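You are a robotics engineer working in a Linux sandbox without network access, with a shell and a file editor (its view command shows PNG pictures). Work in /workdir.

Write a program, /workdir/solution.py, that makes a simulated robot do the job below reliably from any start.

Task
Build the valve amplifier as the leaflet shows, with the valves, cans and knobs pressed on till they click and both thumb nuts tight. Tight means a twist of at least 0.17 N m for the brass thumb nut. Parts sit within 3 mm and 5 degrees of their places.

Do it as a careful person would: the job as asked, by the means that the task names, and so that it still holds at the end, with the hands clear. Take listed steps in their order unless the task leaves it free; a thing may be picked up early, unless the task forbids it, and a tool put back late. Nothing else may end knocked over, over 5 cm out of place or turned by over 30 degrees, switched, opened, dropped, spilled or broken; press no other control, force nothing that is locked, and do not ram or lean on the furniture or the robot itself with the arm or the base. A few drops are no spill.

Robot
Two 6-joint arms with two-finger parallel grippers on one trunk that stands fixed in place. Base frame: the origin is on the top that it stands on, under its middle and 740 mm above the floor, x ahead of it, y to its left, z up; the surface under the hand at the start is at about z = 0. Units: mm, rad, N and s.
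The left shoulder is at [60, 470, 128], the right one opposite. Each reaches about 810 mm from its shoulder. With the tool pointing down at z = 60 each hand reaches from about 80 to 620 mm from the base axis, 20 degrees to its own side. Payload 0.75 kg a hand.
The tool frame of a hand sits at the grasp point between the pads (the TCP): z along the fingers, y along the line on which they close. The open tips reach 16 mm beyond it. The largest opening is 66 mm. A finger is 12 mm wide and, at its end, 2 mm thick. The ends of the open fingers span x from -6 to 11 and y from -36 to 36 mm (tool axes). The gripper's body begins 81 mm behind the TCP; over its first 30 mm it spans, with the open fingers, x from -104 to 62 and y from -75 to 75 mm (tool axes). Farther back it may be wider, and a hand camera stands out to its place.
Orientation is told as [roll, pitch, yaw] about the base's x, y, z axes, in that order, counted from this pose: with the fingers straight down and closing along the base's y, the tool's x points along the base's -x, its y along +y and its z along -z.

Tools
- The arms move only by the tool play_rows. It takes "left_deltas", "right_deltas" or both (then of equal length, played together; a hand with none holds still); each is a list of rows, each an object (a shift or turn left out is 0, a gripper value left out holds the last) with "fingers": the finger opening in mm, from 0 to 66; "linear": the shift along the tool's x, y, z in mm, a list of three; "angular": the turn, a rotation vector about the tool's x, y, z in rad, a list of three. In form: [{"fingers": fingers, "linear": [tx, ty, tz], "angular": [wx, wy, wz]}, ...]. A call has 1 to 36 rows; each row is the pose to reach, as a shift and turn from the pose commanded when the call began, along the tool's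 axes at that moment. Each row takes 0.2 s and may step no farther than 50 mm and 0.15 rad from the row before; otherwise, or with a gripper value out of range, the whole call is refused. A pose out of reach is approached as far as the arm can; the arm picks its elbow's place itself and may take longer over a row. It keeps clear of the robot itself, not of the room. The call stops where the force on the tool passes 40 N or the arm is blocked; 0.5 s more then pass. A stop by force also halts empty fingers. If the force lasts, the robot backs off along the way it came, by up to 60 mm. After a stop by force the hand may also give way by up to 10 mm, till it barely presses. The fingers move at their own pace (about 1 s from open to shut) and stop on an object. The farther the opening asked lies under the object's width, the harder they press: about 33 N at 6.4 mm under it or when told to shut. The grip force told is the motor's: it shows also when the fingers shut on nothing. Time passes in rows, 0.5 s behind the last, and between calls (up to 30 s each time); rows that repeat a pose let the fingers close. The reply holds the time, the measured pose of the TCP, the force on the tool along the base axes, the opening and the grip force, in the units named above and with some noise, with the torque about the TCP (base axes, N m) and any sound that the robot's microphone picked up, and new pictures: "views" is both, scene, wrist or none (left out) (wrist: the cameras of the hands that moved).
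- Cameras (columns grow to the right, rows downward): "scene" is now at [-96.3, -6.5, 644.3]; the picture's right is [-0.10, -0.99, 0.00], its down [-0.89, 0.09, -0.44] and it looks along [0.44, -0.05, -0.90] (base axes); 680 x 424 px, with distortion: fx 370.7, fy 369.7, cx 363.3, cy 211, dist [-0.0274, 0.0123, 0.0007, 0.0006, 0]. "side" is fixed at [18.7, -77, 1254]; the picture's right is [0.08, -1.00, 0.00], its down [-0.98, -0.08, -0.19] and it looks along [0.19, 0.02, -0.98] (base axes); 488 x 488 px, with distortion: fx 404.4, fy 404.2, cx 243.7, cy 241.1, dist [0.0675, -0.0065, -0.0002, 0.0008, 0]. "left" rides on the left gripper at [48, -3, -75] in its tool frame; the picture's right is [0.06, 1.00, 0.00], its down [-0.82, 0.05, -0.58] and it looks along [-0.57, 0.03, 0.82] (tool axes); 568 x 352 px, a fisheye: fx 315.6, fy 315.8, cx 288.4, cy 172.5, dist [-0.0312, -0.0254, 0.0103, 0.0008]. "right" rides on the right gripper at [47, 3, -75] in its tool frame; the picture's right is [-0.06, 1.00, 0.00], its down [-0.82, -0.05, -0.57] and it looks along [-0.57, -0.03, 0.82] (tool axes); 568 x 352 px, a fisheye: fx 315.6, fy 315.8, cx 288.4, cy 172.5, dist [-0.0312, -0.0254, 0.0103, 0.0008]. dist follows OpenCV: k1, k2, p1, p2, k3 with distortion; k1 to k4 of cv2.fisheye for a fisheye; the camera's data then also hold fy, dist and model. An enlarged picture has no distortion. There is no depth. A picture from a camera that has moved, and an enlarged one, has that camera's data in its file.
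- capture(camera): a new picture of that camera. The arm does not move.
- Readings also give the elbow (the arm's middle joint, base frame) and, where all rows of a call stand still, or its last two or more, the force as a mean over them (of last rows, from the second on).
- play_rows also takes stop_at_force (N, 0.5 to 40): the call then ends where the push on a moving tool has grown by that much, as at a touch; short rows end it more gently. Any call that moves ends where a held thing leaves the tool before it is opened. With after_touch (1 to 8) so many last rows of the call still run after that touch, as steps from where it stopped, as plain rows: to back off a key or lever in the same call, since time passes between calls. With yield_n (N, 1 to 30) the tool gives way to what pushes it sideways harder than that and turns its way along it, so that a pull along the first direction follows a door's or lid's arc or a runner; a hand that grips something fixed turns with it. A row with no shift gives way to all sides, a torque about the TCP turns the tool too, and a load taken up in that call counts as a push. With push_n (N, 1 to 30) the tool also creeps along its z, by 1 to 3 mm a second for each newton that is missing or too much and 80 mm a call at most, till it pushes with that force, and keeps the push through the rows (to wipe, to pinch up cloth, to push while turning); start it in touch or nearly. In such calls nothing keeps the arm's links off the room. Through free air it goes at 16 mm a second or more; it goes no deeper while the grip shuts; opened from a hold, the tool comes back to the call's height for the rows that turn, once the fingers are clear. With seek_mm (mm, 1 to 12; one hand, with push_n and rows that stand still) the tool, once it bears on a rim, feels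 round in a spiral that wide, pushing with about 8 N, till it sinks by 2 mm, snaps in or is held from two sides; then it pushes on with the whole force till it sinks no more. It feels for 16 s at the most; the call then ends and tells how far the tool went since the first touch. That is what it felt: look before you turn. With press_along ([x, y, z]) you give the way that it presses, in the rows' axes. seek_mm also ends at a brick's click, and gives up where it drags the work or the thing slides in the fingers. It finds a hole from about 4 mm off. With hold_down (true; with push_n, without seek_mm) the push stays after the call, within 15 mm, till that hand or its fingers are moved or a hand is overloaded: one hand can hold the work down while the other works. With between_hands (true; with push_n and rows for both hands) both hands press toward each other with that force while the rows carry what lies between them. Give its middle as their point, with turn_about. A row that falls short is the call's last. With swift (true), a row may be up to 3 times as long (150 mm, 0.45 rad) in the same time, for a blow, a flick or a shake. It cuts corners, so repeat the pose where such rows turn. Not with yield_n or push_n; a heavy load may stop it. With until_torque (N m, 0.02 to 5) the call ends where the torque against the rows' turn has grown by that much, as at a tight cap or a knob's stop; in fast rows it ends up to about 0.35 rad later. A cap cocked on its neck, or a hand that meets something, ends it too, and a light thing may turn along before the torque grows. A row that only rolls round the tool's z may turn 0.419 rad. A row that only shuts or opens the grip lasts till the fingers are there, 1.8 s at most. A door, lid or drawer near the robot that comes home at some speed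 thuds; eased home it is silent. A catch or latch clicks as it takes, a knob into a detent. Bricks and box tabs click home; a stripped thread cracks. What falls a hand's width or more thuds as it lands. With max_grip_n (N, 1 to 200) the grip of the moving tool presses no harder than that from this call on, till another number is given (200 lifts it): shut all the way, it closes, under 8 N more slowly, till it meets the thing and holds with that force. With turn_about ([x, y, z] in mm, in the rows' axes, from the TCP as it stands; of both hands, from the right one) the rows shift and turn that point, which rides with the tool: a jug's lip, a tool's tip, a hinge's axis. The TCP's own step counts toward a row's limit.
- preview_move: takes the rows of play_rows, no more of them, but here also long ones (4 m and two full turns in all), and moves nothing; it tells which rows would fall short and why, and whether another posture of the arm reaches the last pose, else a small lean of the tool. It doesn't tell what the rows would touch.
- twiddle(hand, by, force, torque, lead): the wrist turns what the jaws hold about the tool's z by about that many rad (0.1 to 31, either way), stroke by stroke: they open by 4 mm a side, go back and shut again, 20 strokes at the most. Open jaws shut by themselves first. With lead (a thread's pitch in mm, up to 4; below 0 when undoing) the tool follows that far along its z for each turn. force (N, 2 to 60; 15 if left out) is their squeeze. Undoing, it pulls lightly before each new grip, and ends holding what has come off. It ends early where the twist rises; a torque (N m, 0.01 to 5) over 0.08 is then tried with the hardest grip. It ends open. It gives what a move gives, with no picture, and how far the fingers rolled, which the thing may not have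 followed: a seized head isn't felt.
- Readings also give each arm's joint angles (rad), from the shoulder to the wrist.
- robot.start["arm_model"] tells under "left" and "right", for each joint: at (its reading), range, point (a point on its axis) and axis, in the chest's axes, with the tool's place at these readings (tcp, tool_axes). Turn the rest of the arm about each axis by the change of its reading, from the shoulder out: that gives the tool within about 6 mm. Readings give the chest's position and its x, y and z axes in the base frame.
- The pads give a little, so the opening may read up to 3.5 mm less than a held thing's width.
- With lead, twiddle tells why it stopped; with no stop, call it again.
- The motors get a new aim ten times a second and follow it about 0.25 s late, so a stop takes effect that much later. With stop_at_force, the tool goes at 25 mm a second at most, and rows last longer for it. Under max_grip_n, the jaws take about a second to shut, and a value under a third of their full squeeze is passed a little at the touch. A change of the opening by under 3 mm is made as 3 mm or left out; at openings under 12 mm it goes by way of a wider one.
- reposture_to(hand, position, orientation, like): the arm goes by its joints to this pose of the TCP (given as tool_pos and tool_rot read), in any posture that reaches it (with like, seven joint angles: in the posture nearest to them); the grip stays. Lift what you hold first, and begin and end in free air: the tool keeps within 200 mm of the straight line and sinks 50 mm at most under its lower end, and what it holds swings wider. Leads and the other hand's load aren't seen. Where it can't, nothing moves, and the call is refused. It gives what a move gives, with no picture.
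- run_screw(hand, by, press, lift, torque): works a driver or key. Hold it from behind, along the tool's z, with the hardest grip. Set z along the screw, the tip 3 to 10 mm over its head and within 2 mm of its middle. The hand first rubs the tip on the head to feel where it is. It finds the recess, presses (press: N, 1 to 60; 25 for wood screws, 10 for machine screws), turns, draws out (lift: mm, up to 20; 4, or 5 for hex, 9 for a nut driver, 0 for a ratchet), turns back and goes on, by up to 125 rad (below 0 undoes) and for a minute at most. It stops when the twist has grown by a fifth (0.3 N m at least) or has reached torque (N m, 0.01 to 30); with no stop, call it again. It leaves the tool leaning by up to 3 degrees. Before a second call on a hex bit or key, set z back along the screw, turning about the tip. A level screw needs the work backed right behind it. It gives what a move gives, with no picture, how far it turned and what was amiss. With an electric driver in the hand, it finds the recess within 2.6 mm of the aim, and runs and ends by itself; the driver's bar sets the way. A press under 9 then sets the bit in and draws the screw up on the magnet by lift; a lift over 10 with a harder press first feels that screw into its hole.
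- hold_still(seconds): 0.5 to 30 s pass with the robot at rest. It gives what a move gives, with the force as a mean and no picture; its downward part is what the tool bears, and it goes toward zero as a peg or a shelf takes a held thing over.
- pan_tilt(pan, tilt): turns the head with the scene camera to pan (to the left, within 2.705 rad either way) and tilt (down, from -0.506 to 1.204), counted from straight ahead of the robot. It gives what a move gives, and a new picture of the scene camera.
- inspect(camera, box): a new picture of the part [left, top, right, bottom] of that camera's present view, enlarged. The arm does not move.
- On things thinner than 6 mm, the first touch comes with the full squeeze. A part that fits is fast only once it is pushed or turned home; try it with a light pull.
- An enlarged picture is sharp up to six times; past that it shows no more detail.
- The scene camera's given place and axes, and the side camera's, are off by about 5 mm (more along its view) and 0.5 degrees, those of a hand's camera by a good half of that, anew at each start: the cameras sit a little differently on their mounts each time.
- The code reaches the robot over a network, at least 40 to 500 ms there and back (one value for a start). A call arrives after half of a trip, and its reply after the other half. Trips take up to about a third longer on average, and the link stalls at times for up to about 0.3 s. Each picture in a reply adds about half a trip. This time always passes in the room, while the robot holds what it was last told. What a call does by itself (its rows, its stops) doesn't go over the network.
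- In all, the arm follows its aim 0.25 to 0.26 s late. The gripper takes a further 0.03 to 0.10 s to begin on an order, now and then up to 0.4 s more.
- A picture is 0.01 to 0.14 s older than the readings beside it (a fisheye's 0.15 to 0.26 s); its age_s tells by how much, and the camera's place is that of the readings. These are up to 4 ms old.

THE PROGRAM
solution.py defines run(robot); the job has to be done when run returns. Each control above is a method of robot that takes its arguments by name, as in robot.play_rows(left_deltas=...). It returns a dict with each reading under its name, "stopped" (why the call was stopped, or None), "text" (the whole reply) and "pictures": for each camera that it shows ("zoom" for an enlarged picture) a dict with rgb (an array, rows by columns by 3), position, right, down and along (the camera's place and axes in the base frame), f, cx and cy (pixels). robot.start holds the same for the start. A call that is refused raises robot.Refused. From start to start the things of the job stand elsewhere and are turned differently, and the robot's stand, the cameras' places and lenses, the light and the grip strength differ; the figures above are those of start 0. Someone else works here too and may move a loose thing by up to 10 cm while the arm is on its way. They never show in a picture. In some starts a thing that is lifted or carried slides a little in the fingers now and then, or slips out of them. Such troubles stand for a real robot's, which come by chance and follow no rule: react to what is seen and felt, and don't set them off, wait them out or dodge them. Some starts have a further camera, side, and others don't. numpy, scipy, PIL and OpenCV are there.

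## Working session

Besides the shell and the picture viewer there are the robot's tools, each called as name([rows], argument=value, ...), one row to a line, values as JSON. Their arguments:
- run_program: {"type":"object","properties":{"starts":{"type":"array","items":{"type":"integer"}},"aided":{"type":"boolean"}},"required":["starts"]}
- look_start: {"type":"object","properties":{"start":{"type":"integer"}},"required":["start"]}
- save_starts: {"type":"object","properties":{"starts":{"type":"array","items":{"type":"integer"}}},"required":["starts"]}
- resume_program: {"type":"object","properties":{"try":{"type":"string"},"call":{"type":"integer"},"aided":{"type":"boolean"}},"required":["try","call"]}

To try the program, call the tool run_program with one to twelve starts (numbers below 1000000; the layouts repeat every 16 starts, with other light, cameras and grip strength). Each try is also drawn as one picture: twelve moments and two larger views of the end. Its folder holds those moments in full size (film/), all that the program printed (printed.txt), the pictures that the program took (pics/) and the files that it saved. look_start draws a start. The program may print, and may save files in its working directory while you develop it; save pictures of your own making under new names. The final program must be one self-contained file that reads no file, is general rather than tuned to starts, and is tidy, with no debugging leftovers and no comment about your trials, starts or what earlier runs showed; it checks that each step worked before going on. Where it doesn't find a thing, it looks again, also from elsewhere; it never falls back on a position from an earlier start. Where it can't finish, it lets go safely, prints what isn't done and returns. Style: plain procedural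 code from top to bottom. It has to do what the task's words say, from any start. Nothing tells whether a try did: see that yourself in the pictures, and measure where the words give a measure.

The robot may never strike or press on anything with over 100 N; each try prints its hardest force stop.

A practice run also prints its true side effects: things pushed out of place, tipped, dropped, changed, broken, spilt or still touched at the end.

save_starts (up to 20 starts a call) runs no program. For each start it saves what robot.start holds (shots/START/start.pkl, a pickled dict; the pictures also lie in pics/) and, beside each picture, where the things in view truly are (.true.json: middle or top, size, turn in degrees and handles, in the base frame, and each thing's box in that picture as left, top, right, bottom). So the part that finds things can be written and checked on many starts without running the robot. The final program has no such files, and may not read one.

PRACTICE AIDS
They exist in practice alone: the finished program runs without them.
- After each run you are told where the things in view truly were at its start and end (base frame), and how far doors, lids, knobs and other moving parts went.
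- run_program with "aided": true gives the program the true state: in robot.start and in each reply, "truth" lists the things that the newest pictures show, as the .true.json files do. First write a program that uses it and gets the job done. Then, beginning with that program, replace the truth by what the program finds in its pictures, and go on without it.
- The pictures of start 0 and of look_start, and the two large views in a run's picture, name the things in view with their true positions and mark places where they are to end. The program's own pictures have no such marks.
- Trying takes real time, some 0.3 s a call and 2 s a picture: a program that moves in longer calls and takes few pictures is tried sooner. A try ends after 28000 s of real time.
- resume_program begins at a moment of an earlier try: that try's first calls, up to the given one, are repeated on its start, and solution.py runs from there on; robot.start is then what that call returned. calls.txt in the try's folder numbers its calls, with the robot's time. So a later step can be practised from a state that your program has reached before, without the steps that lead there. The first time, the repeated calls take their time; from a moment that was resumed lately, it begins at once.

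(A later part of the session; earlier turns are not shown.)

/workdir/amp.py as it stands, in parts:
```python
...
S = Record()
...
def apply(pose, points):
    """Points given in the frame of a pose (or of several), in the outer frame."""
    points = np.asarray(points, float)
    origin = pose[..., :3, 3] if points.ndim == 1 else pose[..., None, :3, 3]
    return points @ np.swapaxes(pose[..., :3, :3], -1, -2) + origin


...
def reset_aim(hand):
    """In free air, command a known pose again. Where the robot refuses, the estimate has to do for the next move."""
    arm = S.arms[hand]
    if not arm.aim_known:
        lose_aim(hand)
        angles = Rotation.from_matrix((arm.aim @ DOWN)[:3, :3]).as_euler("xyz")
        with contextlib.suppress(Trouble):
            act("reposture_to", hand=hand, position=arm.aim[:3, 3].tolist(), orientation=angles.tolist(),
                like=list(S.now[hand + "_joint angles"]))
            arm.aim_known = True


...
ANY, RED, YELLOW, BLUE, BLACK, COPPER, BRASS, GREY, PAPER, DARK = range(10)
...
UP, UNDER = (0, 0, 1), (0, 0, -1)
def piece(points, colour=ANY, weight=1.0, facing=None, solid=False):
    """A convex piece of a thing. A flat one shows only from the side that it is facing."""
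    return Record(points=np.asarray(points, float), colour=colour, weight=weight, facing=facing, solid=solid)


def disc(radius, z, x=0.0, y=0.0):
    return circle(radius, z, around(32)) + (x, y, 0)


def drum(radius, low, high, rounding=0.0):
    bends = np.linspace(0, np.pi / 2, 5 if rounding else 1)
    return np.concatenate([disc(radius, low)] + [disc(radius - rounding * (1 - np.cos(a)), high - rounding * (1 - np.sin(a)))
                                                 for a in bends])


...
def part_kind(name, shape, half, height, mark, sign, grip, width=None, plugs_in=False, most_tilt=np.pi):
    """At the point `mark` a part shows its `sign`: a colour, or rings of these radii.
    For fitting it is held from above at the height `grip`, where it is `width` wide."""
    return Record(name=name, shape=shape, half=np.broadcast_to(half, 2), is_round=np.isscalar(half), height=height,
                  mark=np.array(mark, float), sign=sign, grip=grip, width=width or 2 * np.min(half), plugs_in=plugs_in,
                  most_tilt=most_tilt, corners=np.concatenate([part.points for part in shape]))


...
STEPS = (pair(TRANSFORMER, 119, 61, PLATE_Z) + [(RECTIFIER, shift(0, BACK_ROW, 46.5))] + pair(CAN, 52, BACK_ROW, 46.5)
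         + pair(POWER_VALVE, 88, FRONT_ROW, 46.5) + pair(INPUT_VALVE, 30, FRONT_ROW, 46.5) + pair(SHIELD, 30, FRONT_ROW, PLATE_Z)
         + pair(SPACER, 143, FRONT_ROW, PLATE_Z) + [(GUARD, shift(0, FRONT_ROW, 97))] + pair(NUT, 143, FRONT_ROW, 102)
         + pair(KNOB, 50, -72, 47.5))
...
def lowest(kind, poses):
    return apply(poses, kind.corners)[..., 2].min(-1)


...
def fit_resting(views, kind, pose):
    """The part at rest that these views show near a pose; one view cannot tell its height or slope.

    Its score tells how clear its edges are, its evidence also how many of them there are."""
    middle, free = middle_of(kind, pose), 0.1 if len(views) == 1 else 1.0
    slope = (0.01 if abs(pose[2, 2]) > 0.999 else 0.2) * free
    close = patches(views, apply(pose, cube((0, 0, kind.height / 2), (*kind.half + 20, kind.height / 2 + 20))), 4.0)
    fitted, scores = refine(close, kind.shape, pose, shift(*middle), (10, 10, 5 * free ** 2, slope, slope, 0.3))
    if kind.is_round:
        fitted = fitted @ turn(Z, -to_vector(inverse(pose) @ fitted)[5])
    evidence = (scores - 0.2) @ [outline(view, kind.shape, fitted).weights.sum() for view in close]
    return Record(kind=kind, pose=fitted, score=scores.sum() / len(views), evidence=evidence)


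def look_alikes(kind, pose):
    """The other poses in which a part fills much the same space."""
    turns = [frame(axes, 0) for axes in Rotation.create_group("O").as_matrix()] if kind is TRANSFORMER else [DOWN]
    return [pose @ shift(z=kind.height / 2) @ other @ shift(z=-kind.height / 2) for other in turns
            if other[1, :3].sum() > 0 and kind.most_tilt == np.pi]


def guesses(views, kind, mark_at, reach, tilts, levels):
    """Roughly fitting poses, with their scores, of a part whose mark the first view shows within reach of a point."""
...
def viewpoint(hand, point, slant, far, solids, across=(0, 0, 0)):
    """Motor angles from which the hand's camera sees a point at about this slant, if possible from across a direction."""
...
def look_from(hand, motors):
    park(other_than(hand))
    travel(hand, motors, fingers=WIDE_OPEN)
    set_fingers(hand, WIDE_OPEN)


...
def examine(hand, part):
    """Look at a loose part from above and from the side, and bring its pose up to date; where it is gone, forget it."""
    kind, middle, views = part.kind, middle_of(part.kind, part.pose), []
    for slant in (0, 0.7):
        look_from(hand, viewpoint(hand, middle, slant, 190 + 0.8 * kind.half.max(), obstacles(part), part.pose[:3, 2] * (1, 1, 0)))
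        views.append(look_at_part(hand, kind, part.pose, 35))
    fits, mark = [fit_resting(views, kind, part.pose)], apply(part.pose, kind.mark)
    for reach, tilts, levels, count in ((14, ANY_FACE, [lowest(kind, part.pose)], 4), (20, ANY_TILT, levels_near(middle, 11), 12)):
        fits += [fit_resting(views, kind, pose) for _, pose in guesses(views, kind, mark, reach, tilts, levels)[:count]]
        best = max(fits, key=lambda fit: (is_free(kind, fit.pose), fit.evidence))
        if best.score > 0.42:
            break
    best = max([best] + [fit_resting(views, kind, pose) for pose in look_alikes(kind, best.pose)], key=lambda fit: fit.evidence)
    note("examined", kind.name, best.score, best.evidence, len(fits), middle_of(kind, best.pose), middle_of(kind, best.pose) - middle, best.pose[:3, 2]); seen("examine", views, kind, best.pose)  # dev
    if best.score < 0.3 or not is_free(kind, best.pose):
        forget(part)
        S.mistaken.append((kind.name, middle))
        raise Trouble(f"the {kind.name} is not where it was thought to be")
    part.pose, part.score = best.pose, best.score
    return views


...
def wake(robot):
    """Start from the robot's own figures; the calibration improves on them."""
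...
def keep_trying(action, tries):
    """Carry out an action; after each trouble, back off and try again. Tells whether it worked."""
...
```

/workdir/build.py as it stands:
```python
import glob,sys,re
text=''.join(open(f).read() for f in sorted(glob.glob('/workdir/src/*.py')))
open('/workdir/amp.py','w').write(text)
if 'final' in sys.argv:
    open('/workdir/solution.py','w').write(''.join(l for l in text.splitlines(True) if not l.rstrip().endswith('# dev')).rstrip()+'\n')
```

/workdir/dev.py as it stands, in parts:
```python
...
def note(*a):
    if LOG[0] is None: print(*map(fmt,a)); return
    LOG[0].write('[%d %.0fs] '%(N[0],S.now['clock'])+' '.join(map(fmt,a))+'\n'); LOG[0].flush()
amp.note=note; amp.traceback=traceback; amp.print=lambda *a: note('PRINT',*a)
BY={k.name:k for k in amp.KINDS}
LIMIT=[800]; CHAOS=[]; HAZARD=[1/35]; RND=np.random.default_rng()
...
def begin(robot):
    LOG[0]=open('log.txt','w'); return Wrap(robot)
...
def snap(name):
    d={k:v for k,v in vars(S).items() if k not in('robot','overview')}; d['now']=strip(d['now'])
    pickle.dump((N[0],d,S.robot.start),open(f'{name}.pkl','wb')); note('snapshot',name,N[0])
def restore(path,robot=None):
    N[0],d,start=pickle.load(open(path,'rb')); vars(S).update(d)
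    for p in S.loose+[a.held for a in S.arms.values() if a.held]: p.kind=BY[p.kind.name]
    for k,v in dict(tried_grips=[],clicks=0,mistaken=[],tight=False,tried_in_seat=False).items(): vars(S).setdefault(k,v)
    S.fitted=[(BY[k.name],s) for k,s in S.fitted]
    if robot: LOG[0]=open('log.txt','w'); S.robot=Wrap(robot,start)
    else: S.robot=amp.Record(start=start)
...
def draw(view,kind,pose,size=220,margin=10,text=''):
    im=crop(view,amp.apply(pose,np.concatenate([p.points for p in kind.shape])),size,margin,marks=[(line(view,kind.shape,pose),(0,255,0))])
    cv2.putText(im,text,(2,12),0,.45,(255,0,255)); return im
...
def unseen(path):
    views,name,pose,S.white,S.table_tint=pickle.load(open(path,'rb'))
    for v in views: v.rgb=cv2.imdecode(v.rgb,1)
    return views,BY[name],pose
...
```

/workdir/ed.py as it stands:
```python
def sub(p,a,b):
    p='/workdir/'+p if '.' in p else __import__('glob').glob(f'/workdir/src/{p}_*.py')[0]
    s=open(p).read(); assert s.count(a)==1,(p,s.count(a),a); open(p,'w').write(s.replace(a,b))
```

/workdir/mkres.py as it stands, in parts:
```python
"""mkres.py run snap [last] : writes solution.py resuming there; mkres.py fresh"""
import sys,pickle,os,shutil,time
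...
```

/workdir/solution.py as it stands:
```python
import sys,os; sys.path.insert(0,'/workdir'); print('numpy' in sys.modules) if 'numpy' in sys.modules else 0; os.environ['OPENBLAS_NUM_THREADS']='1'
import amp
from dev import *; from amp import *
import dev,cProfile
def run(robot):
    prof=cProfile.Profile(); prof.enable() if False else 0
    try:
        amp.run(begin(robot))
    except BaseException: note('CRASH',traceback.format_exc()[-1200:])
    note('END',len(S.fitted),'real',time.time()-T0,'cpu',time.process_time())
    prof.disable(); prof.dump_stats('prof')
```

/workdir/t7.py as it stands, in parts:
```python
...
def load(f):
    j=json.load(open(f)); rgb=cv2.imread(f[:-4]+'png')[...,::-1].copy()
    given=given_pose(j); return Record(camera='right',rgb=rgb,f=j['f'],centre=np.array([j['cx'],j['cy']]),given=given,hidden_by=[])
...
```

View /workdir/v/a.png

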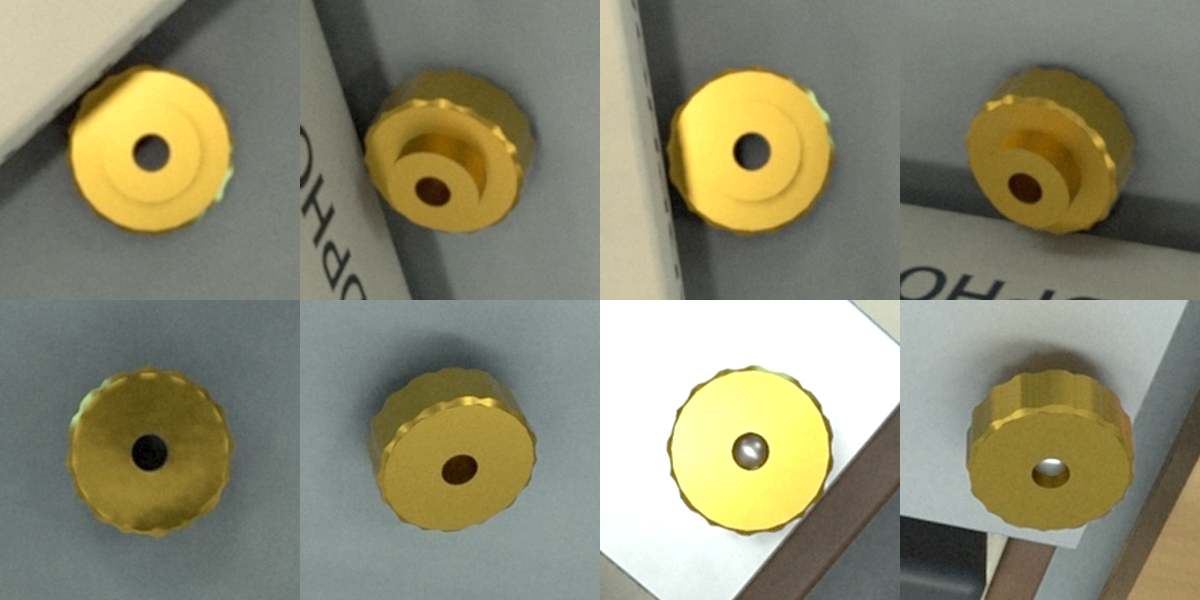

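```bash
cd /workdir && cat > e5.py <<'EOF'
from ed import sub
sub('44','''NUT = part_kind("thumb nut", [piece(drum(12.2, 5, 14, 0.6), BRASS), piece(disc(11.7, 14), BRASS, 0.7, UP), piece(disc(2.75, 14), ANY, 2.0, UP)],
                12.2, 14, (0, 0, 12), BRASS, 19)''','''NUT = part_kind(
    "thumb nut",
    [piece(drum(12.2, 5, 14, 0.6), BRASS, solid=True), piece(disc(11.7, 14), BRASS, 0.7, UP), piece(disc(2.75, 14), ANY, 2.0, UP),
     piece(drum(6.3, 0, 5), BRASS, 0.7), piece(disc(11.7, 5), BRASS, 0.7, UNDER), piece(disc(2.75, 0), ANY, 2.0, UNDER)],
    12.2, 14, (0, 0, 12), BRASS, 19)''')
EOF
python3 e5.py; python3 build.py; cat > c4.py <<'EOF'
import glob,builtins,collections
from dev import *
import amp
ims=[]
restore('runs/032_start40/s14.pkl')
for f in ['0993','1041','1034','1135']:
    views,kind,pose=unseen(f'runs/032_start40/seen/{f}_examine.pkl')
    fits=[amp.fit_resting(views,kind,p) for p in [pose]+amp.look_alikes(kind,pose)]
    fits+=[amp.fit_resting(views,kind,p) for _,p in amp.guesses(views,kind,amp.apply(pose,kind.mark),14,amp.ANY_FACE,[0 if f!='1135' else 102])[:4]]
    builtins.print(f,[(round(float(x.evidence)),round(float(x.score),2),round(x.pose[2,2],1),round(float(amp.lowest(kind,x.pose)),1)) for x in fits])
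    b=max(fits,key=lambda x:x.evidence)
    for v in views: ims.append(draw(v,kind,b.pose,300,10))
cv2.imwrite('v/a.png',np.vstack([np.hstack(ims[:4]),np.hstack(ims[4:])])[...,::-1])
L=collections.defaultdict(list)
for f in glob.glob('runs/032_*/seen/*examine.pkl'):
    views,name,pose,_,_=pickle.load(open(f,'rb'))
    z=amp.lowest(BY[name],pose)
    if z<30: L[name].append(z)
for k,v in L.items(): builtins.print(k,len(v),np.percentile(v,[0,5,50,95,100]),np.sort(v)[:4])
EOF
python3 c4.py
```

```text
0993 [(38, 0.44, np.float64(1.0), -5.1), (20, 0.31, np.float64(-1.0), -1.8), (51, 0.47, np.float64(-1.0), 0.1), (23, 0.34, np.float64(1.0), 0.1), (-2, 0.17, np.float64(-0.0), -0.8), (-9, 0.14, np.float64(-0.2), -3.1)]
1041 [(40, 0.45, np.float64(1.0), -4.6), (34, 0.38, np.float64(-1.0), -0.2), (47, 0.45, np.float64(-1.0), 0.4), (23, 0.34, np.float64(1.0), 0.4), (2, 0.21, np.float64(0.1), -1.0), (-1, 0.19, np.float64(0.1), -0.9)]
1034 [(48, 0.51, np.float64(1.0), 0.3), (14, 0.27, np.float64(-1.0), 2.1), (48, 0.51, np.float64(1.0), 0.4), (14, 0.27, np.float64(-1.0), 1.1), (1, 0.2, np.float64(0.1), -0.4), (-1, 0.2, np.float64(0.0), -1.1)]
1135 [(50, 0.52, np.float64(1.0), 102.2), (11, 0.26, np.float64(-1.0), 105.1), (51, 0.53, np.float64(1.0), 102.3), (33, 0.38, np.float64(-1.0), 107.0), (-2, 0.16, np.float64(-0.1), 101.3), (4, 0.22, np.float64(0.1), 103.5)]
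power valve 31 [-1.79 -1.25  0.1   0.91  8.68] [-1.79 -1.32 -1.17 -0.82]
rectifier valve 14 [-0.69 -0.58  0.03  0.85  1.19] [-0.69 -0.52 -0.5  -0.28]
output transformer 30 [-0.9  -0.6   0.27  1.69  2.28] [-0.9  -0.76 -0.4  -0.14]
thumb nut 69 [-5.11 -4.82 -0.06  1.24  1.52] [-5.11 -4.94 -4.89 -4.82]
knob 22 [-0.74  0.42  1.52  2.81  2.85] [-0.74  0.42  0.46  0.52]
capacitor can 29 [-1.3  -1.16 -0.12  5.17  7.32] [-1.3  -1.18 -1.13 -0.52]
guard spacer 25 [-2.64 -0.76  0.44  1.11  1.5 ] [-2.64 -0.78 -0.65 -0.3 ]
valve guard 12 [18.31 18.84 20.37 20.98 21.01] [18.31 19.28 20.14 20.23]
input valve 41 [-0.93 -0.53  0.37  2.39  8.33] [-0.93 -0.69 -0.53 -0.51]
valve shield 33 [-3.68 -1.08  0.49  2.16  6.22] [-3.68 -1.13 -1.05 -0.4 ]
```

View /workdir/v/a.png

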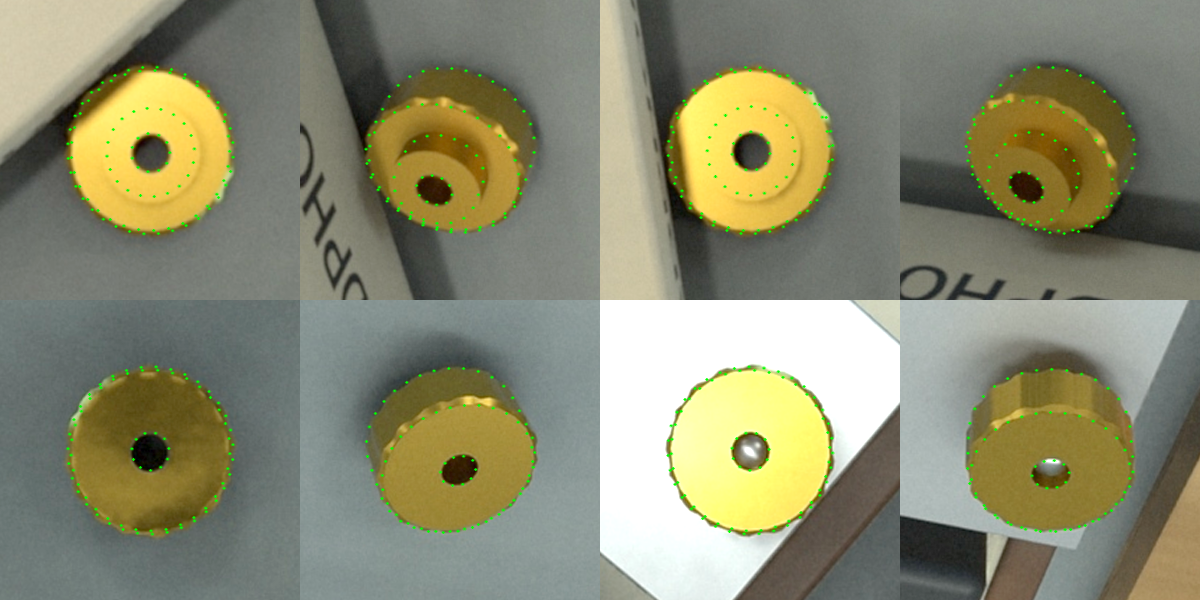

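```bash
cd /workdir && cat > e6.py <<'EOF'
from ed import sub
sub('55','''    return Record(kind=kind, pose=fitted, score=scores.sum() / len(views), evidence=evidence)''',
'''    sunk = max(-2 - lowest(kind, fitted), 0)
    return Record(kind=kind, pose=fitted, score=scores.sum() / len(views), evidence=evidence - 8 * sunk)''')
sub('55','[lowest(kind, part.pose)], 4)','[max(lowest(kind, part.pose), 0)], 4)')
sub('mkres.py',"else:\n    run,sn","""elif sys.argv[1]=='chaos': body='''        amp.wake(begin(robot)); dev.LIMIT[0]=1500
        going=keep_trying(get_ready,3)
        while going and len(S.fitted)<18:
            note("=====", len(S.fitted), STEPS[len(S.fitted)][0].name); snap(f"s{len(S.fitted)}")
            if not keep_trying(amp.next_step,6):
                note('TROUBLE FAILED STEP',len(S.fitted)); keep_trying(clear_hands,4); S.fitted.append(STEPS[len(S.fitted)])
        keep_trying(clear_hands,4)
'''
else:
    run,sn""")
sub('55','''        with contextlib.suppress(Trouble):
            look_from(hand, viewpoint(hand, spot''','''        if away[index] > SEARCH_LIMIT[0] - 400 * slant: break  # dev
        with contextlib.suppress(Trouble):
            look_from(hand, viewpoint(hand, spot''')
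sub('dev.py','amp.note=note;','amp.SEARCH_LIMIT=[9999]; amp.note=note;')
EOF
python3 e6.py; python3 build.py; PRE="dev.CHAOS[:]=[i for i in range(18) if i!=13];;amp.SEARCH_LIMIT[0]=330" python3 mkres.py chaos; cat solution.py
```

```text
import sys,os; sys.path.insert(0,'/workdir'); print('numpy' in sys.modules) if 'numpy' in sys.modules else 0; os.environ['OPENBLAS_NUM_THREADS']='1'
import amp
from dev import *; from amp import *
import dev,cProfile
def run(robot):
    prof=cProfile.Profile(); prof.enable() if False else 0
    try:
        dev.CHAOS[:]=[i for i in range(18) if i!=13]
        amp.SEARCH_LIMIT[0]=330
        amp.wake(begin(robot)); dev.LIMIT[0]=1500
        going=keep_trying(get_ready,3)
        while going and len(S.fitted)<18:
            note("=====", len(S.fitted), STEPS[len(S.fitted)][0].name); snap(f"s{len(S.fitted)}")
            if not keep_trying(amp.next_step,6):
                note('TROUBLE FAILED STEP',len(S.fitted)); keep_trying(clear_hands,4); S.fitted.append(STEPS[len(S.fitted)])
        keep_trying(clear_hands,4)
    except BaseException: note('CRASH',traceback.format_exc()[-1200:])
    note('END',len(S.fitted),'real',time.time()-T0,'cpu',time.process_time())
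    prof.disable(); prof.dump_stats('prof')
```

run_program(starts=[50,51,53,54,56,57,60,61,62,64])

```text
start 50: the program ran to its end; ended at 2477 s after 1619 calls; force stops 0; side effects: amp shield0 is still touched; picture: runs/033_start50/film.png
truly, at the start (base frame, mm): amplifier chassis middle [329.0, -108.0, 57.0], turned -92.0 degrees; valve guard middle [478.0, -100.0, 19.0], turned -90.0 degrees; output transformer middle [484.0, -315.0, 25.0], turned 56.0 degrees; valve shield middle [315.0, -485.0, 33.0], turned 23.0 degrees; guard spacer middle [124.0, -214.0, 26.0], turned -19.0 degrees; output transformer middle [544.0, -443.0, 25.0], turned -120.0 degrees; valve shield middle [356.0, -365.0, 33.0], turned 2.0 degrees; guard spacer middle [180.0, -102.0, 26.0], turned -26.0 degrees; rectifier valve middle [328.0, 325.0, 16.0], turned 164.0 degrees; capacitor can middle [105.0, 128.0, 15.0], turned 137.0 degrees; capacitor can middle [506.0, 143.0, 15.0], turned 98.0 degrees; input valve middle [495.0, 234.0, 15.0], turned 172.0 degrees; input valve middle [475.0, 351.0, 15.0], turned 102.0 degrees; power valve middle [497.0, 172.0, 45.0], turned -10.0 degrees; power valve middle [191.0, 280.0, 15.0], turned 92.0 degrees; brass thumb nut middle [51.0, -332.0, 7.0], turned 162.0 degrees
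truly, at the end (base frame, mm): amplifier chassis middle [329.0, -108.0, 57.0], turned -92.0 degrees; valve guard middle [478.0, -100.0, 19.0], turned -90.0 degrees; output transformer middle [394.0, 10.0, 70.0], turned -92.0 degrees; valve shield middle [164.0, 46.0, 72.0], turned -90.0 degrees; guard spacer middle [124.0, -214.0, 26.0], turned -19.0 degrees; output transformer middle [387.0, -229.0, 70.0], turned -92.0 degrees; valve shield middle [322.0, -77.0, 78.0], turned 50.0 degrees; guard spacer middle [180.0, -102.0, 26.0], turned -26.0 degrees; rectifier valve middle [391.0, -109.0, 96.0], turned 53.0 degrees; capacitor can middle [392.0, -57.0, 82.0], turned 49.0 degrees; capacitor can middle [389.0, -161.0, 82.0], turned -77.0 degrees; input valve middle [322.0, -77.0, 81.0], turned -18.0 degrees; input valve middle [320.0, -137.0, 81.0], turned -177.0 degrees; power valve middle [318.0, -195.0, 91.0], turned 172.0 degrees; power valve middle [323.0, -19.0, 91.0], turned 66.0 degrees; brass thumb nut middle [51.0, -332.0, 7.0], turned 162.0 degrees
True

start 51: the program ran to its end; ended at 3518 s after 1727 calls; force stops 0; side effects: amp guard is still touched; picture: runs/033_start51/film.png
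truly, at the start (base frame, mm): amplifier chassis middle [315.0, -100.0, 57.0], turned -90.0 degrees; valve guard middle [478.0, -100.0, 19.0], turned -90.0 degrees; output transformer middle [439.0, -367.0, 25.0], turned 9.0 degrees; valve shield middle [594.0, -382.0, 33.0], turned -97.0 degrees; guard spacer middle [251.0, -417.0, 26.0], turned -55.0 degrees; output transformer middle [109.0, -330.0, 25.0], turned 85.0 degrees; valve shield middle [335.0, -346.0, 33.0], turned 105.0 degrees; guard spacer middle [321.0, -458.0, 26.0], turned 160.0 degrees; rectifier valve middle [491.0, 108.0, 16.0], turned 50.0 degrees; capacitor can middle [162.0, 102.0, 15.0], turned -87.0 degrees; capacitor can middle [541.0, 198.0, 36.0], turned -33.0 degrees; input valve middle [96.0, -55.0, 15.0], turned -46.0 degrees; input valve middle [491.0, 170.0, 14.0], turned -45.0 degrees; power valve middle [482.0, 328.0, 15.0], turned 28.0 degrees; power valve middle [371.0, 324.0, 15.0], turned 143.0 degrees; brass thumb nut middle [507.0, -436.0, 7.0], turned -143.0 degrees
truly, at the end (base frame, mm): amplifier chassis middle [309.0, -322.0, 57.0], turned -20.0 degrees; valve guard middle [292.0, -339.0, 157.0], turned -26.0 degrees; output transformer middle [218.0, -223.0, 70.0], turned -20.0 degrees; valve shield middle [277.0, -319.0, 78.0], turned -12.0 degrees; guard spacer middle [278.0, -435.0, 9.0], turned -94.0 degrees; output transformer middle [442.0, -306.0, 70.0], turned 160.0 degrees; valve shield middle [333.0, -341.0, 78.0], turned 116.0 degrees; guard spacer middle [172.0, -281.0, 71.0], turned 129.0 degrees; rectifier valve middle [330.0, -264.0, 96.0], turned 132.0 degrees; capacitor can middle [281.0, -246.0, 82.0], turned 46.0 degrees; capacitor can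 middle [379.0, -282.0, 82.0], turned -155.0 degrees; input valve middle [278.0, -320.0, 81.0], turned 93.0 degrees; input valve middle [334.0, -340.0, 81.0], turned 32.0 degrees; power valve middle [222.0, -302.0, 93.0], turned 114.0 degrees; power valve middle [316.0, 87.0, 15.0], turned -88.0 degrees; brass thumb nut middle [507.0, -436.0, 7.0], turned -143.0 degrees
True

start 53: the program ran to its end; ended at 4568 s after 2193 calls; force stops 1, the hardest at 40 N; side effects: amp knob0 is still touched; picture: runs/033_start53/film.png
truly, at the start (base frame, mm): amplifier chassis middle [210.0, -101.0, 57.0], turned -91.0 degrees; valve guard middle [457.0, -76.0, 19.0], turned -95.0 degrees; output transformer middle [626.0, -389.0, 25.0], turned -75.0 degrees; valve shield middle [325.0, -391.0, 33.0], turned 114.0 degrees; guard spacer middle [268.0, -506.0, 26.0], turned 168.0 degrees; output transformer middle [516.0, -438.0, 25.0], turned 0.0 degrees; valve shield middle [394.0, -426.0, 33.0], turned -89.0 degrees; guard spacer middle [140.0, -325.0, 26.0], turned 101.0 degrees; rectifier valve middle [483.0, 144.0, 50.0], turned 104.0 degrees; capacitor can middle [426.0, 325.0, 15.0], turned 180.0 degrees; capacitor can middle [117.0, 171.0, 15.0], turned -88.0 degrees; input valve middle [248.0, 327.0, 15.0], turned 72.0 degrees; input valve middle [365.0, 344.0, 15.0], turned 131.0 degrees; power valve middle [554.0, 221.0, 15.0], turned 46.0 degrees; power valve middle [217.0, 129.0, 15.0], turned -47.0 degrees; brass thumb nut middle [346.0, -181.0, 7.0], turned 111.0 degrees
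truly, at the end (base frame, mm): amplifier chassis middle [197.0, -97.0, 57.0], turned -95.0 degrees; valve guard middle [189.0, -96.0, 88.0], turned -95.0 degrees; output transformer middle [422.0, -351.0, 25.0], turned 31.0 degrees; valve shield middle [187.0, -126.0, 78.0], turned -72.0 degrees; guard spacer middle [177.0, -238.0, 71.0], turned 172.0 degrees; output transformer middle [269.0, 17.0, 70.0], turned -95.0 degrees; valve shield middle [193.0, -66.0, 78.0], turned -105.0 degrees; guard spacer middle [228.0, -36.0, 54.0], turned 162.0 degrees; rectifier valve middle [259.0, -102.0, 96.0], turned -53.0 degrees; capacitor can middle [254.0, -154.0, 82.0], turned -55.0 degrees; capacitor can middle [264.0, -50.0, 82.0], turned -51.0 degrees; input valve middle [187.0, -126.0, 81.0], turned 174.0 degrees; input valve middle [192.0, -66.0, 81.0], turned 37.0 degrees; power valve middle [197.0, -8.0, 91.0], turned 63.0 degrees; power valve middle [181.0, -183.0, 91.0], turned 84.0 degrees; brass thumb nut middle [177.0, -238.0, 112.0], turned 164.0 degrees
True

start 54: the program ran to its end; ended at 3646 s after 1717 calls; force stops 0; side effects: none; picture: runs/033_start54/film.png
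truly, at the start (base frame, mm): amplifier chassis middle [315.0, -100.0, 57.0], turned -90.0 degrees; valve guard middle [475.0, -70.0, 19.0], turned -89.0 degrees; output transformer middle [469.0, -341.0, 25.0], turned 42.0 degrees; valve shield middle [326.0, -352.0, 33.0], turned 139.0 degrees; guard spacer middle [455.0, -423.0, 26.0], turned 20.0 degrees; output transformer middle [492.0, -493.0, 25.0], turned -44.0 degrees; valve shield middle [298.0, -424.0, 33.0], turned 164.0 degrees; guard spacer middle [397.0, -431.0, 26.0], turned -90.0 degrees; rectifier valve middle [376.0, 327.0, 16.0], turned 11.0 degrees; capacitor can middle [372.0, 128.0, 43.0], turned 178.0 degrees; capacitor can middle [213.0, 263.0, 15.0], turned 98.0 degrees; input valve middle [508.0, 296.0, 15.0], turned -164.0 degrees; input valve middle [113.0, 93.0, 15.0], turned -117.0 degrees; power valve middle [194.0, 146.0, 15.0], turned 102.0 degrees; power valve middle [565.0, 150.0, 15.0], turned -44.0 degrees; brass thumb nut middle [617.0, -407.0, 7.0], turned 3.0 degrees
truly, at the end (base frame, mm): amplifier chassis middle [315.0, -100.0, 57.0], turned -90.0 degrees; valve guard middle [307.0, -99.0, 99.0], turned 90.0 degrees; output transformer middle [376.0, 21.0, 70.0], turned -90.0 degrees; valve shield middle [307.0, -129.0, 78.0], turned 169.0 degrees; guard spacer middle [307.0, -243.0, 71.0], turned -42.0 degrees; output transformer middle [376.0, -219.0, 70.0], turned -90.0 degrees; valve shield middle [306.0, -70.0, 78.0], turned 127.0 degrees; guard spacer middle [307.0, 43.0, 71.0], turned -89.0 degrees; rectifier valve middle [377.0, -100.0, 96.0], turned 81.0 degrees; capacitor can middle [377.0, -152.0, 82.0], turned 178.0 degrees; capacitor can middle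 [377.0, -48.0, 82.0], turned -6.0 degrees; input valve middle [376.0, 89.0, 14.0], turned -87.0 degrees; input valve middle [307.0, -70.0, 81.0], turned 58.0 degrees; power valve middle [307.0, -12.0, 91.0], turned 81.0 degrees; power valve middle [307.0, -188.0, 91.0], turned 29.0 degrees; brass thumb nut middle [307.0, -243.0, 109.0], turned 14.0 degrees
True

start 56: the program ran to its end; ended at 3008 s after 1142 calls; force stops 0; side effects: none; picture: runs/033_start56/film.png
truly, at the start (base frame, mm): amplifier chassis middle [315.0, -100.0, 57.0], turned -90.0 degrees; valve guard middle [483.0, -70.0, 19.0], turned -90.0 degrees; output transformer middle [473.0, -508.0, 25.0], turned 106.0 degrees; valve shield middle [574.0, -379.0, 33.0], turned -49.0 degrees; guard spacer middle [491.0, -342.0, 26.0], turned -134.0 degrees; output transformer middle [472.0, -418.0, 25.0], turned -68.0 degrees; valve shield middle [307.0, -434.0, 33.0], turned 23.0 degrees; guard spacer middle [217.0, -399.0, 26.0], turned -99.0 degrees; rectifier valve middle [228.0, 326.0, 16.0], turned -177.0 degrees; capacitor can middle [558.0, 180.0, 15.0], turned -112.0 degrees; capacitor can middle [116.0, 52.0, 15.0], turned 64.0 degrees; input valve middle [192.0, 230.0, 15.0], turned -138.0 degrees; input valve middle [420.0, 350.0, 15.0], turned 101.0 degrees; power valve middle [231.0, 129.0, 15.0], turned -43.0 degrees; power valve middle [302.0, 186.0, 52.0], turned 132.0 degrees; brass thumb nut middle [367.0, -436.0, 7.0], turned 115.0 degrees
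truly, at the end (base frame, mm): amplifier chassis middle [315.0, -100.0, 57.0], turned -90.0 degrees; valve guard middle [501.0, -69.0, 19.0], turned -88.0 degrees; output transformer middle [377.0, 21.0, 70.0], turned 90.0 degrees; valve shield middle [574.0, -379.0, 33.0], turned -49.0 degrees; guard spacer middle [492.0, -345.0, 26.0], turned -135.0 degrees; output transformer middle [377.0, -219.0, 70.0], turned -90.0 degrees; valve shield middle [307.0, -434.0, 33.0], turned 23.0 degrees; guard spacer middle [217.0, -399.0, 26.0], turned -99.0 degrees; rectifier valve middle [295.0, 88.0, 16.0], turned 94.0 degrees; capacitor can middle [377.0, -152.0, 82.0], turned 89.0 degrees; capacitor can middle [377.0, -48.0, 82.0], turned 0.0 degrees; input valve middle [192.0, 230.0, 15.0], turned -138.0 degrees; input valve middle [420.0, 350.0, 15.0], turned 101.0 degrees; power valve middle [307.0, -12.0, 91.0], turned 57.0 degrees; power valve middle [192.0, 157.0, 15.0], turned -129.0 degrees; brass thumb nut middle [367.0, -436.0, 7.0], turned 115.0 degrees
True

start 57: the program ran to its end; ended at 3857 s after 1773 calls; force stops 0; side effects: none; picture: runs/033_start57/film.png
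truly, at the start (base frame, mm): amplifier chassis middle [295.0, -129.0, 57.0], turned 89.0 degrees; valve guard middle [473.0, -103.0, 19.0], turned -88.0 degrees; output transformer middle [654.0, -369.0, 25.0], turned 121.0 degrees; valve shield middle [490.0, -390.0, 33.0], turned -100.0 degrees; guard spacer middle [338.0, -422.0, 26.0], turned 149.0 degrees; output transformer middle [271.0, -398.0, 25.0], turned 41.0 degrees; valve shield middle [190.0, -457.0, 33.0], turned 109.0 degrees; guard spacer middle [418.0, -444.0, 26.0], turned -91.0 degrees; rectifier valve middle [484.0, 115.0, 16.0], turned -92.0 degrees; capacitor can middle [504.0, 307.0, 15.0], turned 15.0 degrees; capacitor can middle [509.0, 235.0, 15.0], turned 78.0 degrees; input valve middle [527.0, 172.0, 15.0], turned -174.0 degrees; input valve middle [246.0, 142.0, 15.0], turned -148.0 degrees; power valve middle [138.0, 13.0, 15.0], turned -112.0 degrees; power valve middle [170.0, 259.0, 15.0], turned -159.0 degrees; brass thumb nut middle [145.0, -334.0, 7.0], turned 113.0 degrees
truly, at the end (base frame, mm): amplifier chassis middle [295.0, -129.0, 57.0], turned 89.0 degrees; valve guard middle [465.0, -99.0, 19.0], turned -90.0 degrees; output transformer middle [235.0, -9.0, 70.0], turned -91.0 degrees; valve shield middle [301.0, -160.0, 78.0], turned 29.0 degrees; guard spacer middle [338.0, -422.0, 26.0], turned 149.0 degrees; output transformer middle [231.0, -248.0, 70.0], turned 89.0 degrees; valve shield middle [303.0, -99.0, 78.0], turned 141.0 degrees; guard spacer middle [387.0, -324.0, 9.0], turned -61.0 degrees; rectifier valve middle [489.0, 86.0, 19.0], turned -133.0 degrees; capacitor can middle [234.0, -76.0, 82.0], turned -2.0 degrees; capacitor can middle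 [232.0, -180.0, 82.0], turned -19.0 degrees; input valve middle [302.0, -159.0, 81.0], turned 16.0 degrees; input valve middle [303.0, -99.0, 81.0], turned -11.0 degrees; power valve middle [304.0, -41.0, 91.0], turned -34.0 degrees; power valve middle [302.0, -217.0, 91.0], turned 80.0 degrees; brass thumb nut middle [145.0, -334.0, 7.0], turned 113.0 degrees
True

start 60: the program ran to its end; ended at 5551 s after 2780 calls; force stops 1, the hardest at 46 N; side effects: none; picture: runs/033_start60/film.png
truly, at the start (base frame, mm): amplifier chassis middle [315.0, -100.0, 57.0], turned -90.0 degrees; valve guard middle [483.0, -131.0, 19.0], turned -93.0 degrees; output transformer middle [473.0, -415.0, 25.0], turned -20.0 degrees; valve shield middle [396.0, -384.0, 33.0], turned -87.0 degrees; guard spacer middle [499.0, -349.0, 26.0], turned 119.0 degrees; output transformer middle [445.0, -507.0, 25.0], turned -79.0 degrees; valve shield middle [305.0, -455.0, 33.0], turned 83.0 degrees; guard spacer middle [157.0, -300.0, 26.0], turned -27.0 degrees; rectifier valve middle [495.0, 270.0, 16.0], turned 139.0 degrees; capacitor can middle [230.0, 131.0, 15.0], turned 179.0 degrees; capacitor can middle [121.0, -16.0, 15.0], turned -97.0 degrees; input valve middle [148.0, 194.0, 15.0], turned 135.0 degrees; input valve middle [290.0, 340.0, 15.0], turned -87.0 degrees; power valve middle [533.0, 152.0, 15.0], turned -4.0 degrees; power valve middle [420.0, 312.0, 15.0], turned 180.0 degrees; brass thumb nut middle [343.0, -376.0, 7.0], turned -174.0 degrees
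truly, at the end (base frame, mm): amplifier chassis middle [315.0, -100.0, 57.0], turned -90.0 degrees; valve guard middle [307.0, -100.0, 99.0], turned -90.0 degrees; output transformer middle [376.0, -220.0, 70.0], turned 90.0 degrees; valve shield middle [307.0, -130.0, 78.0], turned -49.0 degrees; guard spacer middle [307.0, -243.0, 71.0], turned 48.0 degrees; output transformer middle [376.0, 21.0, 70.0], turned -90.0 degrees; valve shield middle [307.0, -70.0, 78.0], turned 155.0 degrees; guard spacer middle [307.0, 44.0, 71.0], turned 65.0 degrees; rectifier valve middle [377.0, -100.0, 96.0], turned 116.0 degrees; capacitor can middle [377.0, -48.0, 82.0], turned 124.0 degrees; capacitor can middle [377.0, -152.0, 82.0], turned -6.0 degrees; input valve middle [-17.0, 94.0, 15.0], turned -120.0 degrees; input valve middle [307.0, -130.0, 81.0], turned -123.0 degrees; power valve middle [307.0, -188.0, 91.0], turned -29.0 degrees; power valve middle [307.0, -12.0, 91.0], turned -74.0 degrees; brass thumb nut middle [307.0, -243.0, 109.0], turned -148.0 degrees
True

start 61: the program ran to its end; ended at 3977 s after 1851 calls; force stops 1, the hardest at 44 N; side effects: none; picture: runs/033_start61/film.png
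truly, at the start (base frame, mm): amplifier chassis middle [247.0, -119.0, 57.0], turned -88.0 degrees; valve guard middle [398.0, -104.0, 19.0], turned -89.0 degrees; output transformer middle [539.0, -362.0, 25.0], turned -171.0 degrees; valve shield middle [322.0, -391.0, 33.0], turned 177.0 degrees; guard spacer middle [199.0, -442.0, 26.0], turned 86.0 degrees; output transformer middle [397.0, -411.0, 25.0], turned -89.0 degrees; valve shield middle [357.0, -491.0, 33.0], turned -130.0 degrees; guard spacer middle [381.0, -306.0, 26.0], turned 174.0 degrees; rectifier valve middle [69.0, 102.0, 16.0], turned 89.0 degrees; capacitor can middle [229.0, 335.0, 15.0], turned 108.0 degrees; capacitor can middle [440.0, 100.0, 15.0], turned 101.0 degrees; input valve middle [489.0, 172.0, 15.0], turned 177.0 degrees; input valve middle [510.0, 253.0, 15.0], turned -141.0 degrees; power valve middle [329.0, 320.0, 15.0], turned 176.0 degrees; power valve middle [120.0, 264.0, 15.0], turned 123.0 degrees; brass thumb nut middle [207.0, -387.0, 7.0], turned -7.0 degrees
truly, at the end (base frame, mm): amplifier chassis middle [246.0, -120.0, 57.0], turned -88.0 degrees; valve guard middle [274.0, -122.0, 73.0], turned 90.0 degrees; output transformer middle [303.0, 2.0, 70.0], turned 92.0 degrees; valve shield middle [236.0, -90.0, 78.0], turned -161.0 degrees; guard spacer middle [232.0, 22.0, 71.0], turned 144.0 degrees; output transformer middle [313.0, -237.0, 70.0], turned -87.0 degrees; valve shield middle [239.0, -150.0, 78.0], turned -132.0 degrees; guard spacer middle [449.0, -401.0, 9.0], turned -28.0 degrees; rectifier valve middle [308.0, -118.0, 96.0], turned -38.0 degrees; capacitor can middle [306.0, -66.0, 82.0], turned -177.0 degrees; capacitor can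 middle [359.0, 34.0, 15.0], turned 6.0 degrees; input valve middle [239.0, -151.0, 81.0], turned -57.0 degrees; input valve middle [237.0, -91.0, 81.0], turned -1.0 degrees; power valve middle [235.0, -33.0, 91.0], turned 71.0 degrees; power valve middle [241.0, -209.0, 91.0], turned 65.0 degrees; brass thumb nut middle [207.0, -387.0, 7.0], turned -7.0 degrees
True

start 62: the program ran to its end; ended at 3759 s after 1942 calls; force stops 1, the hardest at 50 N; side effects: amp knob0 is still touched; picture: runs/033_start62/film.png
truly, at the start (base frame, mm): amplifier chassis middle [315.0, -100.0, 57.0], turned -90.0 degrees; valve guard middle [478.0, -100.0, 19.0], turned -90.0 degrees; output transformer middle [316.0, -435.0, 25.0], turned 177.0 degrees; valve shield middle [583.0, -430.0, 33.0], turned -175.0 degrees; guard spacer middle [204.0, -409.0, 26.0], turned -56.0 degrees; output transformer middle [139.0, -276.0, 25.0], turned -167.0 degrees; valve shield middle [444.0, -317.0, 33.0], turned -85.0 degrees; guard spacer middle [338.0, -325.0, 26.0], turned 10.0 degrees; rectifier valve middle [515.0, 103.0, 32.0], turned -110.0 degrees; capacitor can middle [374.0, 198.0, 43.0], turned -132.0 degrees; capacitor can middle [508.0, 204.0, 15.0], turned -123.0 degrees; input valve middle [614.0, 191.0, 15.0], turned -14.0 degrees; input valve middle [500.0, 336.0, 14.0], turned 68.0 degrees; power valve middle [200.0, 159.0, 15.0], turned 32.0 degrees; power valve middle [226.0, 330.0, 15.0], turned -74.0 degrees; brass thumb nut middle [390.0, -384.0, 7.0], turned -73.0 degrees
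truly, at the end (base frame, mm): amplifier chassis middle [314.0, -100.0, 57.0], turned -91.0 degrees; valve guard middle [305.0, -100.0, 99.0], turned -91.0 degrees; output transformer middle [376.0, 20.0, 70.0], turned 89.0 degrees; valve shield middle [306.0, -129.0, 78.0], turned -93.0 degrees; guard spacer middle [304.0, -243.0, 71.0], turned 50.0 degrees; output transformer middle [375.0, -220.0, 70.0], turned 90.0 degrees; valve shield middle [305.0, -71.0, 78.0], turned -82.0 degrees; guard spacer middle [307.0, 43.0, 71.0], turned -108.0 degrees; rectifier valve middle [376.0, -101.0, 96.0], turned 143.0 degrees; capacitor can middle [375.0, -153.0, 82.0], turned 173.0 degrees; capacitor can middle [376.0, -49.0, 82.0], turned 89.0 degrees; input valve middle [305.0, -130.0, 81.0], turned -45.0 degrees; input valve middle [306.0, -70.0, 81.0], turned 18.0 degrees; power valve middle [305.0, -188.0, 91.0], turned -174.0 degrees; power valve middle [306.0, -12.0, 91.0], turned 81.0 degrees; brass thumb nut middle [307.0, 43.0, 109.0], turned 57.0 degrees
True

start 64: the program ran to its end; ended at 6899 s after 3226 calls; force stops 1, the hardest at 40 N; side effects: none; picture: runs/033_start64/film.png
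truly, at the start (base frame, mm): amplifier chassis middle [247.0, -153.0, 57.0], turned -178.0 degrees; valve guard middle [478.0, -101.0, 19.0], turned -93.0 degrees; output transformer middle [507.0, -389.0, 25.0], turned 93.0 degrees; valve shield middle [345.0, -376.0, 33.0], turned -163.0 degrees; guard spacer middle [311.0, -477.0, 26.0], turned -139.0 degrees; output transformer middle [615.0, -508.0, 25.0], turned -157.0 degrees; valve shield middle [189.0, -411.0, 33.0], turned 74.0 degrees; guard spacer middle [361.0, -287.0, 26.0], turned -63.0 degrees; rectifier valve middle [208.0, 152.0, 16.0], turned 64.0 degrees; capacitor can middle [451.0, 79.0, 15.0], turned -7.0 degrees; capacitor can middle [468.0, 303.0, 15.0], turned 89.0 degrees; input valve middle [222.0, 6.0, 15.0], turned -71.0 degrees; input valve middle [142.0, 108.0, 15.0], turned 65.0 degrees; power valve middle [351.0, 22.0, 15.0], turned -11.0 degrees; power valve middle [252.0, 139.0, 15.0], turned 163.0 degrees; brass thumb nut middle [230.0, -340.0, 7.0], turned -163.0 degrees
truly, at the end (base frame, mm): amplifier chassis middle [242.0, -163.0, 57.0], turned -175.0 degrees; valve guard middle [241.0, -155.0, 98.0], turned 5.0 degrees; output transformer middle [366.0, -213.0, 70.0], turned -175.0 degrees; valve shield middle [271.0, -151.0, 78.0], turned 134.0 degrees; guard spacer middle [383.0, -142.0, 71.0], turned -13.0 degrees; output transformer middle [128.0, -234.0, 70.0], turned 5.0 degrees; valve shield middle [198.0, -460.0, 20.0], turned 8.0 degrees; guard spacer middle [255.0, 3.0, 9.0], turned 72.0 degrees; rectifier valve middle [247.0, -224.0, 96.0], turned 49.0 degrees; capacitor can middle [195.0, -229.0, 82.0], turned -146.0 degrees; capacitor can middle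 [299.0, -220.0, 82.0], turned 141.0 degrees; input valve middle [211.0, -157.0, 81.0], turned -103.0 degrees; input valve middle [6.0, 75.0, 14.0], turned -148.0 degrees; power valve middle [329.0, -147.0, 91.0], turned 37.0 degrees; power valve middle [153.0, -162.0, 91.0], turned 99.0 degrees; brass thumb nut middle [383.0, -142.0, 109.0], turned -144.0 degrees
True
```

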